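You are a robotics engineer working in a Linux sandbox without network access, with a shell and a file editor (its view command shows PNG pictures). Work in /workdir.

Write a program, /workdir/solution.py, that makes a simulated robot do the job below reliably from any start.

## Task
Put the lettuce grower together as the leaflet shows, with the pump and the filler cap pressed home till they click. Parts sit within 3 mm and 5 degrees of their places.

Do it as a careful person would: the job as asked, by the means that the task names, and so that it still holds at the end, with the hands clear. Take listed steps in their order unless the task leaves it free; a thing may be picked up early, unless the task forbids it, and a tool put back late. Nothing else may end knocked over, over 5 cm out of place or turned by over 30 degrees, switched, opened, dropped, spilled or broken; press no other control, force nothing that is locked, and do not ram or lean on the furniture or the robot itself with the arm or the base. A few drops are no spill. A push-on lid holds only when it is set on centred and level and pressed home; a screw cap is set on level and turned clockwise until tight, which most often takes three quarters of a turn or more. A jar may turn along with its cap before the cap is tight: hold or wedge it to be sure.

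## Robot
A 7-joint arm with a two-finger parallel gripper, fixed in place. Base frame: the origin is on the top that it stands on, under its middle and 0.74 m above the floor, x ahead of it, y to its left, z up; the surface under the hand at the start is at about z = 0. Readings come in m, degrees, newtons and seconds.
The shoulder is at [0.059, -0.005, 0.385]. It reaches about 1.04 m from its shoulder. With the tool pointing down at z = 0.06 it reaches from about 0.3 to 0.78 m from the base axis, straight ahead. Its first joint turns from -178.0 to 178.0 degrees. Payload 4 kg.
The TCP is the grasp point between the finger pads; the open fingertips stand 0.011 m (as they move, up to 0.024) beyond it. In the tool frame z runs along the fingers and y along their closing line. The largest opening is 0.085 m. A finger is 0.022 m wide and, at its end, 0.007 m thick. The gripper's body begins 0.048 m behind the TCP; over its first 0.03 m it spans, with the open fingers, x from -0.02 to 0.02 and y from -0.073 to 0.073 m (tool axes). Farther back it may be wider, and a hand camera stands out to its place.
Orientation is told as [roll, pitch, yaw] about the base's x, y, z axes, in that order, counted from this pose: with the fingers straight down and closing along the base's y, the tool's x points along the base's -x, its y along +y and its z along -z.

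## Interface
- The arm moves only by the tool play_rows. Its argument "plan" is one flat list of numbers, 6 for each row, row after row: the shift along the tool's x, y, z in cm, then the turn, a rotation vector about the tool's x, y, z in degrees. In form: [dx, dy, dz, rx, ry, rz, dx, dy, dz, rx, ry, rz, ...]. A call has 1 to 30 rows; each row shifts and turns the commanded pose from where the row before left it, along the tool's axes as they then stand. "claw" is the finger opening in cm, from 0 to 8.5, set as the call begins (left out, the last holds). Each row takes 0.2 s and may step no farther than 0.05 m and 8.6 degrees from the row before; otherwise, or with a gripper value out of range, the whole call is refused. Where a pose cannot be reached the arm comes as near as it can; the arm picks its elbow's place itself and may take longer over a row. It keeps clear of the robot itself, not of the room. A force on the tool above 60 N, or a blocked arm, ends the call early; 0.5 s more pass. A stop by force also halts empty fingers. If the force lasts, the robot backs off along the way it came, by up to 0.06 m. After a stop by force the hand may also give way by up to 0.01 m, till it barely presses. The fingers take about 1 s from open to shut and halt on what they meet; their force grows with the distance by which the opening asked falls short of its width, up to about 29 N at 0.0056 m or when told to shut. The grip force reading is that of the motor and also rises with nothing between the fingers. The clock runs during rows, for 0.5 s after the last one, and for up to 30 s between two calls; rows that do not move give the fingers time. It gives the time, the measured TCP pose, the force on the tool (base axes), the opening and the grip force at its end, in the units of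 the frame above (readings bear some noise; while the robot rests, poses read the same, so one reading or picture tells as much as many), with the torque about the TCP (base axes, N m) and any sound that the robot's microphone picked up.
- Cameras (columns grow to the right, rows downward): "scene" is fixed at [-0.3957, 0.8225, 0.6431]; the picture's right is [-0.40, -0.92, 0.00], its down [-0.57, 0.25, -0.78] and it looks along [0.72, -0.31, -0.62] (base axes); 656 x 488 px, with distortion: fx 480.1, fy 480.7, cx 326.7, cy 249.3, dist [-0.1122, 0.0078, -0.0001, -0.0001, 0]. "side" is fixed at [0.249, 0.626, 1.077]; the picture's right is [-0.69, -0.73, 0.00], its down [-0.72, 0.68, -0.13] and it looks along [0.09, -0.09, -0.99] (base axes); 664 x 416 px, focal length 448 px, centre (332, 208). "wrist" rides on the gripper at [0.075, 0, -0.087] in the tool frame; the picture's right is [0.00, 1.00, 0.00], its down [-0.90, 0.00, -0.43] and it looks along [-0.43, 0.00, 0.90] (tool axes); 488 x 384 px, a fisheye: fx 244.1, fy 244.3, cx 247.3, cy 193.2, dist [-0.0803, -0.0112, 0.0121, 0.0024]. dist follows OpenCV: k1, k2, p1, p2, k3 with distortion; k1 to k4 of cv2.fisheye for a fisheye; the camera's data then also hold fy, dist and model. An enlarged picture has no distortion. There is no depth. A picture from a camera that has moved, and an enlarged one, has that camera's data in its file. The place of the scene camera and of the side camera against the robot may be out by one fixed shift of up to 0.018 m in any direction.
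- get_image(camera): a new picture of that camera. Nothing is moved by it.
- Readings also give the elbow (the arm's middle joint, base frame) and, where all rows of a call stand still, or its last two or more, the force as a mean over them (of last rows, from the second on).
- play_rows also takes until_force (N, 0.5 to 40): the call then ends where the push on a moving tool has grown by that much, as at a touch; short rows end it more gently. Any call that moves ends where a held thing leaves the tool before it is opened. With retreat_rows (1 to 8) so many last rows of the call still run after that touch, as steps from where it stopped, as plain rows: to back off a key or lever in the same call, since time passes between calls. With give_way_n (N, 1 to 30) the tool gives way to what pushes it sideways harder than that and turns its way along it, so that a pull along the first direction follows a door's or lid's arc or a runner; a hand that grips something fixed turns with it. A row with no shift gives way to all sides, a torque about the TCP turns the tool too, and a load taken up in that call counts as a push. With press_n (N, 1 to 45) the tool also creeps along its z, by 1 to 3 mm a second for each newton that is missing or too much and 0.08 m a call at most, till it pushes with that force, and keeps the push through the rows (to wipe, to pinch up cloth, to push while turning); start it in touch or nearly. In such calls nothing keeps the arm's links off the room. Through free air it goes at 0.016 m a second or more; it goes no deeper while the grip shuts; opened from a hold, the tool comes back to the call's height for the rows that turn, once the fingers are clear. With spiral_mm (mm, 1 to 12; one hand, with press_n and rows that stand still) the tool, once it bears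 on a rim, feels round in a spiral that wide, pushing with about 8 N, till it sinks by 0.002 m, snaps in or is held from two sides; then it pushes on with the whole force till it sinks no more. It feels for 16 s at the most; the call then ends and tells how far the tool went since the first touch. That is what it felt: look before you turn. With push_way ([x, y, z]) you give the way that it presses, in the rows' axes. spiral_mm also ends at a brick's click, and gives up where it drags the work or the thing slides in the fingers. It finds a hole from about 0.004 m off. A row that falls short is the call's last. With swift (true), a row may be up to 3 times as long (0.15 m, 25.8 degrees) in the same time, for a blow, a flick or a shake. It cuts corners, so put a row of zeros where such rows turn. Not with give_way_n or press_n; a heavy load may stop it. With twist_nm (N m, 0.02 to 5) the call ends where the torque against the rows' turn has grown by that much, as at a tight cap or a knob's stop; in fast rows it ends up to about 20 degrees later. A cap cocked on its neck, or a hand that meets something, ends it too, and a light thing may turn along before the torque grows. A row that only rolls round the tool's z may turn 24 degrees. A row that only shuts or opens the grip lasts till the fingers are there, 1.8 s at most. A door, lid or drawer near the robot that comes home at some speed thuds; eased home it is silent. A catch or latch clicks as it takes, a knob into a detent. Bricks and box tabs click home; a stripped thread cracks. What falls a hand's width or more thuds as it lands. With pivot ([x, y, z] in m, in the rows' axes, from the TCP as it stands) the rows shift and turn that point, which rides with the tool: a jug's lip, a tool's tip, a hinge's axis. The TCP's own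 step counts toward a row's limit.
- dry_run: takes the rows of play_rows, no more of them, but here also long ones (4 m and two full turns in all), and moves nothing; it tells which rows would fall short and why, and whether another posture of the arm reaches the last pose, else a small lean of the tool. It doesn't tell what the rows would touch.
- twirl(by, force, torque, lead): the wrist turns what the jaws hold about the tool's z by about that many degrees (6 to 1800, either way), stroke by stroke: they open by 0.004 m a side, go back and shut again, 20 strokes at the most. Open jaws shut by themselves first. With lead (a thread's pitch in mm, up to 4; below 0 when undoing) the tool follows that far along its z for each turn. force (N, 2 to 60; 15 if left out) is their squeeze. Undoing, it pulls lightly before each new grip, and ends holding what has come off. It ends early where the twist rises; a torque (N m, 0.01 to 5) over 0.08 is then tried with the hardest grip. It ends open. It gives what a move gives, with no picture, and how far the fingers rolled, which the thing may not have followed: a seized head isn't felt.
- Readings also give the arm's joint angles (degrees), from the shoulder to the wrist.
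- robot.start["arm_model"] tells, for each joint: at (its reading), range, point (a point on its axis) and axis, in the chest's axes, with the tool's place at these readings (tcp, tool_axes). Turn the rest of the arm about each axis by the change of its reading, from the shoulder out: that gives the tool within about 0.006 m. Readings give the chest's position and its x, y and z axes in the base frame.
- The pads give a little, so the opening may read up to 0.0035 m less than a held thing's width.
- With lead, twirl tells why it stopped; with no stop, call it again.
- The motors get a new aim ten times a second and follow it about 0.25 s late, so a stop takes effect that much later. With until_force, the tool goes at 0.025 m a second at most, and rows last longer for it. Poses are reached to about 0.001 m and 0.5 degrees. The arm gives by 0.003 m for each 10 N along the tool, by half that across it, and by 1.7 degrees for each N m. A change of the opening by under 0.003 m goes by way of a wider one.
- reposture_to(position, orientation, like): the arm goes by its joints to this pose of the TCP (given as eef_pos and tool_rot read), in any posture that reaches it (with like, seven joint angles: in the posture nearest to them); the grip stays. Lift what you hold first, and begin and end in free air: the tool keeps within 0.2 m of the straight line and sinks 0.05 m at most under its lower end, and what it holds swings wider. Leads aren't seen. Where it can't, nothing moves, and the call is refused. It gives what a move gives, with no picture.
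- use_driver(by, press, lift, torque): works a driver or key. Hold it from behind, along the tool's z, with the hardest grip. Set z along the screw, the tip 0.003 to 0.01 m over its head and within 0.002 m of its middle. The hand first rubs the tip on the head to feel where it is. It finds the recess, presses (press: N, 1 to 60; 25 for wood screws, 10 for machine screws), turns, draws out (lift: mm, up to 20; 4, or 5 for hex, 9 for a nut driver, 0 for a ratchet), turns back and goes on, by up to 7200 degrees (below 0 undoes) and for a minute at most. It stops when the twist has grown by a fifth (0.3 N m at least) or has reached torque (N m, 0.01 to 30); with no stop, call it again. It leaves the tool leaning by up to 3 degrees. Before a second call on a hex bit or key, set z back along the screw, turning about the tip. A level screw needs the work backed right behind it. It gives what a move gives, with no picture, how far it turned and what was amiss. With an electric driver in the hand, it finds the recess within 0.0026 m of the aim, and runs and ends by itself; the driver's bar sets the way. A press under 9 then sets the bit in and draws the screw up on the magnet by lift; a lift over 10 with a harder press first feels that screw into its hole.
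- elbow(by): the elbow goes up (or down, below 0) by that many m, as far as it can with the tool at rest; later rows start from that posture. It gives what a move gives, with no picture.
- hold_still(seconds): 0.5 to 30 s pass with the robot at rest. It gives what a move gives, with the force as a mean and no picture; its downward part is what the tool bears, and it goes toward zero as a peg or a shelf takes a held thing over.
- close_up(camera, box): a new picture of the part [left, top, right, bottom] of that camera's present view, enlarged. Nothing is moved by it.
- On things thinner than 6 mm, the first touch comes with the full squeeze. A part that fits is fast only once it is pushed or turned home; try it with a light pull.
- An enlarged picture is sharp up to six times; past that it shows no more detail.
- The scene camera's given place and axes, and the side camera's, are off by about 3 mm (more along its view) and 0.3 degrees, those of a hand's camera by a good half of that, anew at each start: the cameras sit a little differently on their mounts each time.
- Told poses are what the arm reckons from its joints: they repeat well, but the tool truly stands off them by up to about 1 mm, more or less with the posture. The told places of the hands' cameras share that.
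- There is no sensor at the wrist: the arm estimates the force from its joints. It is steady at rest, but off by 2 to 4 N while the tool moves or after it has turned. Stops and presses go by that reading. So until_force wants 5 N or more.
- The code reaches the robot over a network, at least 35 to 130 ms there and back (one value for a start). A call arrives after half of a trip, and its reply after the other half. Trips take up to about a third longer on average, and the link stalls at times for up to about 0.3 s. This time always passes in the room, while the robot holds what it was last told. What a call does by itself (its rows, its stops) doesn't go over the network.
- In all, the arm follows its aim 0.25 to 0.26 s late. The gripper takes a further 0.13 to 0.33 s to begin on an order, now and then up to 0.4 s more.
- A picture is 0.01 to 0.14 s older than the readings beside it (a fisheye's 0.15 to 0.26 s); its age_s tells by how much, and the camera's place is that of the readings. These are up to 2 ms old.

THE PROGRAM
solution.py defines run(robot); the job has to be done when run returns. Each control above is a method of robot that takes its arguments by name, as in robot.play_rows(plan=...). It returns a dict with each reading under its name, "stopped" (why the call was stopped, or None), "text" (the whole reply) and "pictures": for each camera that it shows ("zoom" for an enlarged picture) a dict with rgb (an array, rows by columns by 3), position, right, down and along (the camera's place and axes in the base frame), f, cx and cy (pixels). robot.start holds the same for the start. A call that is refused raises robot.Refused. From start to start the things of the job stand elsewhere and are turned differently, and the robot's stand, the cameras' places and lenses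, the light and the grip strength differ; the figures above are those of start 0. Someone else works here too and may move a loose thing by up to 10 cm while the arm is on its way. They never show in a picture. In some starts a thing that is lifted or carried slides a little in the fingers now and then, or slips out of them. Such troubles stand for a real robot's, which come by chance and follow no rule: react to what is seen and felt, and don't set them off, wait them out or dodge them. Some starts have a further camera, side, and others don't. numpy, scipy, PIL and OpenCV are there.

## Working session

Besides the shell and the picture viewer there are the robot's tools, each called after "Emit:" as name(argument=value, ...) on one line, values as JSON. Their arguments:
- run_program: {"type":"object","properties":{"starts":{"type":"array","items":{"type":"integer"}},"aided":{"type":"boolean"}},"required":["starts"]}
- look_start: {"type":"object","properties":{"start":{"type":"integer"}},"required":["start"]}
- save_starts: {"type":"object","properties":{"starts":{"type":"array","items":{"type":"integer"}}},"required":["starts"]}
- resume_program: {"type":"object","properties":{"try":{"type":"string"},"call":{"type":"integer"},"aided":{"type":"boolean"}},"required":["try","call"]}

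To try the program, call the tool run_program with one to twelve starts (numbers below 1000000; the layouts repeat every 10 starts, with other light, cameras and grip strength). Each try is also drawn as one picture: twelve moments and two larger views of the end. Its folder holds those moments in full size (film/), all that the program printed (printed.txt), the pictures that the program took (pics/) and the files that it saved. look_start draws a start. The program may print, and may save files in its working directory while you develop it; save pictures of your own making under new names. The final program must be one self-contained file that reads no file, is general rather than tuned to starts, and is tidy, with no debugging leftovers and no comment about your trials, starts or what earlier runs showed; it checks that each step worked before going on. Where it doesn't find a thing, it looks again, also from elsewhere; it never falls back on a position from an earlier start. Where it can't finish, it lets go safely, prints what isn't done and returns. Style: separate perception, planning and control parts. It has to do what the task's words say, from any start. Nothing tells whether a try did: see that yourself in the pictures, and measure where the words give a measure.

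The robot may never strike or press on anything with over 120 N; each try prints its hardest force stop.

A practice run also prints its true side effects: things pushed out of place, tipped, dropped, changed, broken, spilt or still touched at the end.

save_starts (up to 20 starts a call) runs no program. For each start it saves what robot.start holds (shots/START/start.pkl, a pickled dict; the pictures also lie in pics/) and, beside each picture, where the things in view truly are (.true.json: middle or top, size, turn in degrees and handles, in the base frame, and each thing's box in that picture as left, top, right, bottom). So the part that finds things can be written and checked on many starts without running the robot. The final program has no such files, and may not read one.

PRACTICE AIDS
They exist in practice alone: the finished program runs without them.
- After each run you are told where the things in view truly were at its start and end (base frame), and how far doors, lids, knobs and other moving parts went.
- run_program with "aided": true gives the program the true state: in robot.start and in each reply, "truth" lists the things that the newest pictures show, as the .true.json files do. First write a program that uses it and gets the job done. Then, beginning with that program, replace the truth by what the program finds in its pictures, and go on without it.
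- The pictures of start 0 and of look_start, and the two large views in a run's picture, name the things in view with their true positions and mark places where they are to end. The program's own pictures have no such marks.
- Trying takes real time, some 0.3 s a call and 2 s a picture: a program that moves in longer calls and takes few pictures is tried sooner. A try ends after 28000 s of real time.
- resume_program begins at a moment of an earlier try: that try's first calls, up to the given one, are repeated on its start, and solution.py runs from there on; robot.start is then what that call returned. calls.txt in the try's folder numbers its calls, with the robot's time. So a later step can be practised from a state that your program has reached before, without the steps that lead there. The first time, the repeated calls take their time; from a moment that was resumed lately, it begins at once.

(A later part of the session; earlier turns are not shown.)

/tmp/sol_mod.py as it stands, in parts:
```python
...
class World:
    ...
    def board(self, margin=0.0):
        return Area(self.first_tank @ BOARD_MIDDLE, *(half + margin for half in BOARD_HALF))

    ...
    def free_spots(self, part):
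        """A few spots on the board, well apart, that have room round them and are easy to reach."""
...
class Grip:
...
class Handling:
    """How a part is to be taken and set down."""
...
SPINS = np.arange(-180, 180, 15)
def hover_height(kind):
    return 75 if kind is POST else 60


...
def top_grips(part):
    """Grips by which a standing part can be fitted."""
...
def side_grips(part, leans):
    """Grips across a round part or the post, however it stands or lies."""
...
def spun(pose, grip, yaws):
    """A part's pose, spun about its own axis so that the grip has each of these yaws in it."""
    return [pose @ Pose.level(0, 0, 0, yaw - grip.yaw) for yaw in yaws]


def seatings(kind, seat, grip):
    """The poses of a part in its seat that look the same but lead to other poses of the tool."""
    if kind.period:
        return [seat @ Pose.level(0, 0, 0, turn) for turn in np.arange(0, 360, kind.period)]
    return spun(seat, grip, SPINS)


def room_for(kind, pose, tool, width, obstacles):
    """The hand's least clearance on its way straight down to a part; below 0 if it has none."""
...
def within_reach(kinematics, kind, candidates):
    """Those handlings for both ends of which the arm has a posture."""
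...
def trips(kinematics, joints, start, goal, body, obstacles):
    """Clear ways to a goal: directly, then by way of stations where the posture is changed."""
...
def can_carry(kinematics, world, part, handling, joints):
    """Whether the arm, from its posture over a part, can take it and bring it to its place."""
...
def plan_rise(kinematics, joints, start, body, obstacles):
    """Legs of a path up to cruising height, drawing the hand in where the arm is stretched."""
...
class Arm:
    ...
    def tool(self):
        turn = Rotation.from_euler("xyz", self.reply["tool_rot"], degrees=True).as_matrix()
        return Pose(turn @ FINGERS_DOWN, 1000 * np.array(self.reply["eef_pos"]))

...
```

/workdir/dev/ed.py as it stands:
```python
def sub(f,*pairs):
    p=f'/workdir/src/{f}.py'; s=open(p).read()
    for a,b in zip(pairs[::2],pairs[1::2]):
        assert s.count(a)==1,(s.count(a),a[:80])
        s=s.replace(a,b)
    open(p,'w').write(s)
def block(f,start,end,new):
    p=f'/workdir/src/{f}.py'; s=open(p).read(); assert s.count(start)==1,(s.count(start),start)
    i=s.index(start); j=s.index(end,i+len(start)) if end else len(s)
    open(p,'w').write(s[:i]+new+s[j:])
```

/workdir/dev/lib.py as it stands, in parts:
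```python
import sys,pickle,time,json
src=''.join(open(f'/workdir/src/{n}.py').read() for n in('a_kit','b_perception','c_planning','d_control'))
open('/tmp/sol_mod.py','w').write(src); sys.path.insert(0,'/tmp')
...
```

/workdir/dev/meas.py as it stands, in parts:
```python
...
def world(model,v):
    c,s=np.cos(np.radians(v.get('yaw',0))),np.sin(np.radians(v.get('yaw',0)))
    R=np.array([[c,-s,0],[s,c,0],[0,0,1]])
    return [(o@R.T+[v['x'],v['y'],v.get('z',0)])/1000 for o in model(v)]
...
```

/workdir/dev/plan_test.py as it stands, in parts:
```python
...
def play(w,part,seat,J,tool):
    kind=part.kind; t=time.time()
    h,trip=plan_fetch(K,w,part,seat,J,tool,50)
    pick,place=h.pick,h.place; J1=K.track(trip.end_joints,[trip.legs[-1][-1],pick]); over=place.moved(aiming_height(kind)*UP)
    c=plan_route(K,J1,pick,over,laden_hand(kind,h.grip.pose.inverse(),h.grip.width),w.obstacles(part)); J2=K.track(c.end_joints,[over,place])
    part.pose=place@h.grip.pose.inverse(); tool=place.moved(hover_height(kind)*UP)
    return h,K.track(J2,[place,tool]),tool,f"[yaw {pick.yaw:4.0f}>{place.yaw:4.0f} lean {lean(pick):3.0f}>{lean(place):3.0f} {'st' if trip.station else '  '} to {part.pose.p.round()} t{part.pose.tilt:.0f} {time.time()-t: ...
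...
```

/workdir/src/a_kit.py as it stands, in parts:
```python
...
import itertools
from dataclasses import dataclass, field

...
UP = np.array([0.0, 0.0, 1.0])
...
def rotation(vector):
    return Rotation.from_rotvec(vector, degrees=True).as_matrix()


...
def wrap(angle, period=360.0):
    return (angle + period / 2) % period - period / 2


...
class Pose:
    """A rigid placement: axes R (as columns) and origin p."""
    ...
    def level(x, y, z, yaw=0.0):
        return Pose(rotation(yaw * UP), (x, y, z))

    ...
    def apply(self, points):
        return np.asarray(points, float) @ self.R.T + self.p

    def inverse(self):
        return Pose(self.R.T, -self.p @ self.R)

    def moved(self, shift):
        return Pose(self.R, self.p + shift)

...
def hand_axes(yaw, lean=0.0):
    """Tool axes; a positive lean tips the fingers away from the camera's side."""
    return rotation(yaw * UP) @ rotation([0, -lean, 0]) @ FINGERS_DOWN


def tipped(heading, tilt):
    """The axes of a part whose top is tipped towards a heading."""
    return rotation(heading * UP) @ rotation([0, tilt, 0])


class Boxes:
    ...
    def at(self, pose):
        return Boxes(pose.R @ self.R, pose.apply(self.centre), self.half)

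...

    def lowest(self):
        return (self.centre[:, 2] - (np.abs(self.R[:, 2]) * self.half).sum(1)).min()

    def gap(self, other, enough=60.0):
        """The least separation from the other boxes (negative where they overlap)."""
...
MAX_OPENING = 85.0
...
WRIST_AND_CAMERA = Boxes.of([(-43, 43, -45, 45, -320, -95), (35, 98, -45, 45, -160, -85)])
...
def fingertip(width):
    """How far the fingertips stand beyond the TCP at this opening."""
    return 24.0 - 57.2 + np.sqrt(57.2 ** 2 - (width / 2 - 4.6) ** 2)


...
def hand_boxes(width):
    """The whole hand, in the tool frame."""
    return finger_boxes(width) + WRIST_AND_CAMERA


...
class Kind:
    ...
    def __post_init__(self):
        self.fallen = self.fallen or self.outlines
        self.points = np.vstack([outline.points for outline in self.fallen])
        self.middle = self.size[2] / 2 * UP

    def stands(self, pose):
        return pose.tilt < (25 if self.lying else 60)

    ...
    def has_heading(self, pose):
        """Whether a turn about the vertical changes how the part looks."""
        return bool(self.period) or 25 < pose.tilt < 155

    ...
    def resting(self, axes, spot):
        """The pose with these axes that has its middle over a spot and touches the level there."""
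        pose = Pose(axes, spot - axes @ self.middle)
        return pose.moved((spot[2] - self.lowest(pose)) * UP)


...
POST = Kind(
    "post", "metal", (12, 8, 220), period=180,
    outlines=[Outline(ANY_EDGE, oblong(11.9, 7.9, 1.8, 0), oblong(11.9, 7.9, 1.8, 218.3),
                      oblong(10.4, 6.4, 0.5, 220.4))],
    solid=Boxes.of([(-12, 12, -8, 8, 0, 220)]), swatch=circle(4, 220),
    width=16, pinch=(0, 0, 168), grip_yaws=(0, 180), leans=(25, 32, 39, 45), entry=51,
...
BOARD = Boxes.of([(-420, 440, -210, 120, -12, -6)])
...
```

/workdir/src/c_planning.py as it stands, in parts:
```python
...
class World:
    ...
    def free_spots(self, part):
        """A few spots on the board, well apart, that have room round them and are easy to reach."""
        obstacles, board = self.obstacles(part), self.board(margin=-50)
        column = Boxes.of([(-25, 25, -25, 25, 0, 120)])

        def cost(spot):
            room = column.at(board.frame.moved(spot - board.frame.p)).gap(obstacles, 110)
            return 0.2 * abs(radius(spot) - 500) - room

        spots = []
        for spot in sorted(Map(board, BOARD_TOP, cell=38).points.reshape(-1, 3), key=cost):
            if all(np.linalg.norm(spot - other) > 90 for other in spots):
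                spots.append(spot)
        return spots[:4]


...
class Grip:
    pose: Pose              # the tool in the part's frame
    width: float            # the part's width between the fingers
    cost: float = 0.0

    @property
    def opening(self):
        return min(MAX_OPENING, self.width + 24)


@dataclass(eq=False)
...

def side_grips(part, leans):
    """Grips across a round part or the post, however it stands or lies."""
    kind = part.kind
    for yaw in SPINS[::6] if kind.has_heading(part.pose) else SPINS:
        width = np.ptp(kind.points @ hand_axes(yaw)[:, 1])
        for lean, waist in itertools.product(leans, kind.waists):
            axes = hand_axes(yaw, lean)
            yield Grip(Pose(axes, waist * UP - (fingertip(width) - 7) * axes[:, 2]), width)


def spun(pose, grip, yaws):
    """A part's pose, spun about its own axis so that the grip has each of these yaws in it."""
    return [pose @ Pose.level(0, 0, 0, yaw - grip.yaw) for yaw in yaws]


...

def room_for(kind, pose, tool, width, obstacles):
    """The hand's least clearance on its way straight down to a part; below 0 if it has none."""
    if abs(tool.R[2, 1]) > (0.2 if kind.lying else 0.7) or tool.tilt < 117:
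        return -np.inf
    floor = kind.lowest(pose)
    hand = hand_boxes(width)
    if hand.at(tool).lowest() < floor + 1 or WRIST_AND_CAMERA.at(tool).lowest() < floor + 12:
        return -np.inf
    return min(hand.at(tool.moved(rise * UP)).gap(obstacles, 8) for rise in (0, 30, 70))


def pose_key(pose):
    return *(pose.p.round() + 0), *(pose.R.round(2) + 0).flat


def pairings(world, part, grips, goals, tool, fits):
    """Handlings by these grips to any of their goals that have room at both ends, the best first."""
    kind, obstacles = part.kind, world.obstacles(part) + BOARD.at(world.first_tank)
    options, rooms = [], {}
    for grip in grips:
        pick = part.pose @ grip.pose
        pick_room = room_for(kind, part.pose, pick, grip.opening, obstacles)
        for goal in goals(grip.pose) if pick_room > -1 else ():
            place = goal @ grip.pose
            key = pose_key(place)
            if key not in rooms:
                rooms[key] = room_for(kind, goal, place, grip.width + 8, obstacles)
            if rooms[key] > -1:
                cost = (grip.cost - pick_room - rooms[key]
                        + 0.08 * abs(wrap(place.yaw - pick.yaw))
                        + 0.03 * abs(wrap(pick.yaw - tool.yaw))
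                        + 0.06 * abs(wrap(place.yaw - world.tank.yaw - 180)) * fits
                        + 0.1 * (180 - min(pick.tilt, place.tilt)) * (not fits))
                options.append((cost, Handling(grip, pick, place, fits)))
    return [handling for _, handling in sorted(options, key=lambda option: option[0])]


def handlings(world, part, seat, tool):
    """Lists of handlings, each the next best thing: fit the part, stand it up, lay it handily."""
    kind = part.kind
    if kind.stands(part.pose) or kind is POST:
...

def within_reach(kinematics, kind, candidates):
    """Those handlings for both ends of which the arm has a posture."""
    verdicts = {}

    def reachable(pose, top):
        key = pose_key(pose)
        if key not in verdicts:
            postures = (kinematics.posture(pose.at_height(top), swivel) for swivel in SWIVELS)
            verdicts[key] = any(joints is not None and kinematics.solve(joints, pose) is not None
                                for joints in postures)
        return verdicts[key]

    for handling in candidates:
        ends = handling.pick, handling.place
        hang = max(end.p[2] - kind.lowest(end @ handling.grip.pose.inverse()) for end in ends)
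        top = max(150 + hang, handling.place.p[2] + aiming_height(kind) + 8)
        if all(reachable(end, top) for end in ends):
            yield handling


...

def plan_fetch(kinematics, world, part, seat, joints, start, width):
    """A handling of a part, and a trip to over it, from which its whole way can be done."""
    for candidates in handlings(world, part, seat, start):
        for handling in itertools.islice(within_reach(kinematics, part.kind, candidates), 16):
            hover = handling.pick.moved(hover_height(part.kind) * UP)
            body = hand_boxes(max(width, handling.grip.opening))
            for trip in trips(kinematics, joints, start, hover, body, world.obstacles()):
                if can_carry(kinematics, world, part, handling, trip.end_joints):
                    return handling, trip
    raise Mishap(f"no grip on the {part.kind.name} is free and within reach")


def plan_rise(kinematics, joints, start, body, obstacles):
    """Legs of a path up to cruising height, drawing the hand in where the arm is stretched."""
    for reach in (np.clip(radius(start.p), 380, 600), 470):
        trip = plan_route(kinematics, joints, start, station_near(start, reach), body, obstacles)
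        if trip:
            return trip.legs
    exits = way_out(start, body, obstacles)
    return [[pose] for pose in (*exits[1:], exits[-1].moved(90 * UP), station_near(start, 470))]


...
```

```bash
cd /workdir/dev; python3 - <<'E'
from ed import *
sub('a_kit','''        self.points = np.vstack([outline.points for outline in self.fallen])
''','''        self.points = (self.solid.corners() if self.period
                       else np.vstack([outline.points for outline in self.fallen]))
''','''    def lowest(self):
        return (self.centre''','''    def corners(self):
        signs = np.array(list(itertools.product((-1, 1), repeat=3)))
        return np.vstack([centre + signs * half @ R.T
                          for R, centre, half in zip(self.R, self.centre, self.half)])

    def lowest(self):
        return (self.centre''')
sub('c_planning','''    cost: float = 0.0

    @property
    def opening(self):
        return min(MAX_OPENING, self.width + 24)
''','''    cost: float = 0.0
    spare: float = 24.0     # how much wider the fingers come down

    @property
    def opening(self):
        return min(MAX_OPENING, self.width + self.spare)
''','self.board(margin=-50)','self.board(margin=-60)')
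block('c_planning','def side_grips(','def spun(','''def side_grips(part, leans=range(-180, 180, 10)):
    """Grips across a round part or the post, however it stands or lies."""
    kind = part.kind
    for yaw in SPINS[::6] if kind.period else SPINS:
        width = np.ptp(kind.points @ hand_axes(yaw)[:, 1])
        for lean, waist, depth in itertools.product(leans, kind.waists,
                                                    (7, 2, -3) if kind.period else (7,)):
            axes = hand_axes(yaw, lean)
            pose = Pose(axes, waist * UP - (fingertip(width) - depth) * axes[:, 2])
            yield Grip(pose, width, cost=30 * abs(part.pose.R[2] @ axes[:, 1]) - depth / 2)


def lifting_grips(part):
    """More grips on a lying part, across it or from end to end, by which to lay it elsewhere."""
    kind, length = part.kind, np.ptp(part.kind.points[:, 2])
    for grip in side_grips(part):
        for shift in (0, length / 2 - kind.waists[0], length / 4 - kind.waists[0]):
            if shift == 0 or kind is not POST:
                yield Grip(grip.pose.moved(shift * UP), grip.width, grip.cost + abs(shift) / 5)
    for spin, roll in itertools.product(SPINS, (-90, 90)) if length < MAX_OPENING - 10 else ():
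        axes = rotation(spin * UP) @ rotation([roll, 0, 0])
        yield Grip(Pose(axes, length / 2 * UP - (fingertip(length) - 7) * axes[:, 2]), length, cost=6)


''')
block('c_planning','def room_for(','def within_reach(','''def room_for(kind, pose, tool, width, obstacles):
    """The hand's least clearance on its way straight down to a part; below 0 if it has none."""
    if abs(tool.R[2, 1]) > (0.3 if kind.lying else 0.7) or tool.tilt < 117:
        return -np.inf
    hand, floor = hand_boxes(width), kind.lowest(pose)
    if hand.at(tool).lowest() < floor + 1 or WRIST_AND_CAMERA.at(tool).lowest() < floor + 12:
        return -np.inf
    return min(hand.at(tool.moved(rise * UP)).gap(obstacles, 8) for rise in (0, 30, 70))


def pose_key(pose):
    return *(pose.p.round() + 0), *(pose.R.round(2) + 0).flat


def pairings(world, part, grips, goals, tool, fits=False):
    """Handlings by these grips to any of their goals that have room at both ends, the best first."""
    kind, obstacles = part.kind, world.obstacles(part) + BOARD.at(world.first_tank)
    options, rooms = [], {}
    for grip in grips:
        pick = part.pose @ grip.pose
        pick_room = room_for(kind, part.pose, pick, grip.opening, obstacles)
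        if pick_room <= -1:
            grip = replace(grip, cost=grip.cost + 8, spare=10)
            pick_room = room_for(kind, part.pose, pick, grip.opening, obstacles)
        for goal in goals(grip.pose) if pick_room > -1 else ():
            place = goal @ grip.pose
            key = pose_key(place)
            if key not in rooms:
                rooms[key] = room_for(kind, goal, place, grip.width + 8, obstacles)
            if rooms[key] > -1:
                cost = (grip.cost - pick_room - rooms[key]
                        + 0.08 * abs(wrap(place.yaw - pick.yaw))
                        + 0.03 * abs(wrap(pick.yaw - tool.yaw))
                        + (0.06 * abs(wrap(place.yaw - world.tank.yaw - 180)) if fits
                           else 0.1 * (180 - min(pick.tilt, place.tilt))))
                options.append((cost, Handling(grip, pick, place, fits)))
    return [handling for _, handling in sorted(options, key=lambda option: option[0])]


def rests(world, part, tilt):
    """Poses at a given tilt in which a part can be left on the board with room round it."""
    kind, obstacles = part.kind, world.obstacles(part)
    poses = [kind.resting(tipped(world.tank.yaw + heading, tilt), spot)
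             for spot in world.free_spots(part) for heading in SPINS[::2]]
    return [pose for pose in poses if kind.solid.at(pose).gap(obstacles) > 15]


def ways_to_fit(world, part, seat, tool):
    kind = part.kind
    grips = (top_grips(part) if kind.stands(part.pose)
             else side_grips(part, kind.leans) if kind is POST else ())
    return pairings(world, part, grips, lambda grip: seatings(kind, seat, grip), tool, fits=True)


def ways_to_stand(world, part, tool):
    kind = part.kind
    if kind.period:
        return []
    poses = rests(world, part, 0)
    return pairings(world, part, top_grips(part) if kind.stands(part.pose) else side_grips(part),
                    lambda grip: [spun(pose, grip, [0])[0] for pose in poses], tool)


def ways_to_lay(world, part, tool):
    kind = part.kind
    if kind.stands(part.pose) or not kind.lying:
        return []
    poses = rests(world, part, kind.lying)
    if not kind.has_heading(part.pose):
        return pairings(world, part, side_grips(part),
                        lambda grip: [goal for pose in poses for goal in spun(pose, grip, (0, 180))],
                        tool)
    spin = Pose.level(0, 0, 0, np.degrees(np.arctan2(part.pose.R[2, 1], -part.pose.R[2, 0])))
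    poses = [pose @ spin for pose in poses]
    return pairings(world, part, lifting_grips(part), lambda grip: poses, tool)


''')
block('c_planning','def plan_fetch(','def plan_rise(','''def first_doable(kinematics, world, part, candidates, joints, start, width):
    """The first of the handlings that the arm can go through, with a trip to it; or None."""
    for handling in itertools.islice(within_reach(kinematics, part.kind, candidates), 16):
        hover = handling.pick.moved(hover_height(part.kind) * UP)
        body = hand_boxes(max(width, handling.grip.opening))
        for trip in trips(kinematics, joints, start, hover, body, world.obstacles()):
            if can_carry(kinematics, world, part, handling, trip.end_joints):
                return handling, trip
    return None


def plan_fetch(kinematics, world, part, seat, joints, start, width):
    """How to fit a part; failing that, how to stand it up or lay it handily; or None.

    Without a seat the part is only to be stood out of the way.
    """
    def onward(piece, tool):
        if seat:
            yield ways_to_fit(world, piece, seat, tool)
        yield ways_to_stand(world, piece, tool)

    def leads_on(handling):
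        rest = handling.place @ handling.grip.pose.inverse()
        key = (*rest.apply(part.kind.middle).round(-1), *rest.R[:, 2].round(1))
        if key not in verdicts and len(verdicts) < 25:
            before, part.pose = part.pose, rest
            verdicts[key] = any(any(within_reach(kinematics, part.kind, ways[:60]))
                                for ways in onward(part, handling.place))
            part.pose = before
        return verdicts.get(key)

    verdicts = {}
    for ways in onward(part, start):
        plan = first_doable(kinematics, world, part, ways, joints, start, width)
        if plan:
            return plan
    ways = within_reach(kinematics, part.kind, ways_to_lay(world, part, start))
    return first_doable(kinematics, world, part, filter(leads_on, ways), joints, start, width)


''')
sub('a_kit','from dataclasses import dataclass, field','from dataclasses import dataclass, field, replace')
E
sed -i 's/    h,trip=plan_fetch(K,w,part,seat,J,tool,50)/    plan=plan_fetch(K,w,part,seat,J,tool,50)\n    if not plan: raise Mishap("none")\n    h,trip=plan/' plan_test.py
python3 plan_test.py | cut -c1-100 | tail -16; python3 plan_fall.py 0 24
```

```text
post       [yaw   -0>  -0 lean  45> 45    to [322. 333.  32.] t0 1.0s]
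hood       [yaw   -0> -90 lean  -0> -0    to [322. 408. 231.] t0 0.1s]
pump       [yaw   -0>   0 lean  -0> -0    to [274. 258.  20.] t0 0.3s]
deck       [yaw   90>  -0 lean  -0> -0    to [372. 258.  82.] t0 0.3s]
filler cap [yaw   -0>   0 lean  -0> -0    to [267. 258.  94.] t0 0.3s]
basket     [yaw   -0>   0 lean  -0> -0    to [330. 258.  54.] t0 0.7s]
basket     [yaw   -0>   0 lean  -0> -0    to [400. 258.  54.] t0 0.7s]
basket     [yaw   -0>   0 lean  -0> -0    to [470. 258.  54.] t0 0.7s]
pod        [yaw   -0>   0 lean  -0> -0    to [330. 258.  58.] t0 0.7s]
pod        [yaw   -0>   0 lean  -0> -0    to [400. 258.  58.] t0 0.6s]
pod        [yaw   -0>   0 lean  10> 10    to [470. 258.  58.] t0 0.6s]
dome       [yaw   -0>   0 lean  -0> -0    to [330. 258.  97.] t0 0.7s]
dome       [yaw  -15> -15 lean  -0> -0    to [400. 258.  97.] t0 0.7s]
dome       [yaw   -0>   0 lean  -0> -0    to [470. 258.  97.] t0 0.7s]
post       [yaw   -0>  -0 lean  25> 25    to [372. 183.  32.] t0 0.1s]
hood       [yaw   -0> -90 lean -10>-10    to [372. 258. 231.] t0 0.2s]
B pod    [764. 279.] h 149 t 86 gap 60 [yaw  149> 150 lean -46> 40    to [ 86. 408.  12.] t0 0.5s]
B pod    [589. 218.] h-179 t 86 gap 14 [yaw -179> 180 lean   4>  4    to [345. 408.  23.] t86 2.2s] [yaw  180> 180 lean -26> 60 st to [200. 408.  12.] t0 0.7s]
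A dome   [539. 589.] h  53 t180 gap 60 [yaw  -97> -90 lean -50> 40    to [ 74. 463.  36.] t90 3.5s] [yaw   90>   0 lean  30>-60 st to [ 74. 558.  12.] t0 1.2s]
A pod    [588. 371.] h  54 t 86 gap 56 [yaw -126>-120 lean  -4> -4    to [ 59. 531.  23.] t86 2.4s] [yaw   60>  30 lean -26> 60    to [188. 558.  12.] t0 1.5s]
B dome   [456. 412.] h  -5 t 90 gap 19 [yaw  175> 150 lean  30>-60 st to [352. 408.  12.] t0 0.5s]
B dome   [536. 468.] h -58 t 90 gap 60 [yaw  -58> -60 lean -50> 40    to [352. 408.  12.] t0 0.4s]
B basket [813. 261.] h 103 t 75 gap 37 [yaw -167> 180 lean -15>-15    to [580. 191.  25.] t75 4.3s] [yaw  -86> -30 lean  14>-60    to [ 86. 408.  12.] t0 0.3s]
A basket [544. 421.] h -87 t 75 gap  3 [yaw  -87> -90 lean   5>  5    to [ 74. 585.  25.] t75 1.7s] [yaw  -90> -90 lean -35> 40 st to [ 74. 444.  12.] t0 0.6s]
A basket [548. 347.] h 116 t 75 gap 15 [yaw  -64> -60 lean -15>-15    to [ 87. 535.  25.] t75 1.5s] [yaw  -60> -60 lean  25>-50    to [ 74. 558.  12.] t0 0.5s]
B basket [692. 278.] h -81 t 75 gap  3 [yaw  -81> -90 lean -25> 50    to [ 86. 408.  12.] t0 0.3s]
B dome   [366. 422.] h -25 t 90 gap 60 [yaw  -25> -30 lean -50> 40    to [352. 408.  12.] t0 0.3s]
A pod    [541. 475.] h 165 t 86 gap 14 [yaw  -15>  -0 lean  -4> -4    to [105. 558.  23.] t86 1.6s] [yaw   -0>   0 lean  36>-50 st to [ 74. 558.  12.] t0 0.4s]
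B post   [771. 404.] h-103 t 90 gap 60 [yaw -148>-120 lean  -0> -0    to [711. 503.  24.] t90 0.8s] [yaw -120> -90 lean -45> 45    to [372. 183.  32.] t0 0.1s]
B post   [523. 260.] h  77 t 90 gap  4 [yaw -148> 180 lean   0> -0    to [128. 408.  24.] t90 1.1s] [yaw   -0> -90 lean -51> 39 st to [372. 183.  32.] t0 0.2s]
B basket [629. 211.] h  81 t180 gap 27 FAIL
A filler [265. 501.] h  48 t 90 gap 19 [yaw -132> -90 lean  30>-60 st to [ 74. 558.  12.] t0 1.2s]
B pod    [561. 277.] h -14 t 86 gap  6 [yaw  -14>  -0 lean   4>  4    to [283. 408.  23.] t86 1.9s] [yaw   -0>  -0 lean -46> 40    to [314. 408.  12.] t0 0.6s]
B pod    [565. 327.] h 149 t 86 gap  6 [yaw  -31> -30 lean -24>-24    to [645. 241.  23.] t86 1.5s] [yaw  150> 180 lean -26> 60    to [200. 408.  12.] t0 0.3s]
B pump   [273. 346.] h  75 t 90 gap 21 [yaw -105>   0 lean  40>-50    to [276. 408.  12.] t0 0.4s]
A dome   [464. 510.] h -30 t 90 gap 12 [yaw -120>-120 lean   0>  0    to [ 58. 567.  36.] t90 1.5s] [yaw  -30> -30 lean -50> 40    to [ 74. 558.  12.] t0 0.5s]
A pod    [597. 417.] h 127 t 86 gap 52 [yaw  -53> -90 lean  26>-60    to [ 74. 558.  12.] t0 0.4s]
A filler [375. 499.] h 173 t 90 gap 13 [yaw  -97> -90 lean  15> 15    to [ 82. 558.  29.] t90 1.4s] [yaw   -0>   0 lean  40>-50 st to [ 74. 558.  12.] t0 0.6s]
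B post   [718. 231.] h 176 t 90 gap 60 [yaw  131> -90 lean -51> 39    to [372. 183.  32.] t0 0.2s]
A dome   [346. 553.] h-136 t180 gap 49 [yaw  179> 180 lean -50> 40 st to [ 93. 558.  36.] t90 2.7s] [yaw   -0>   0 lean  40>-50 st to [ 74. 558.  12.] t0 0.8s]
bad 1
```

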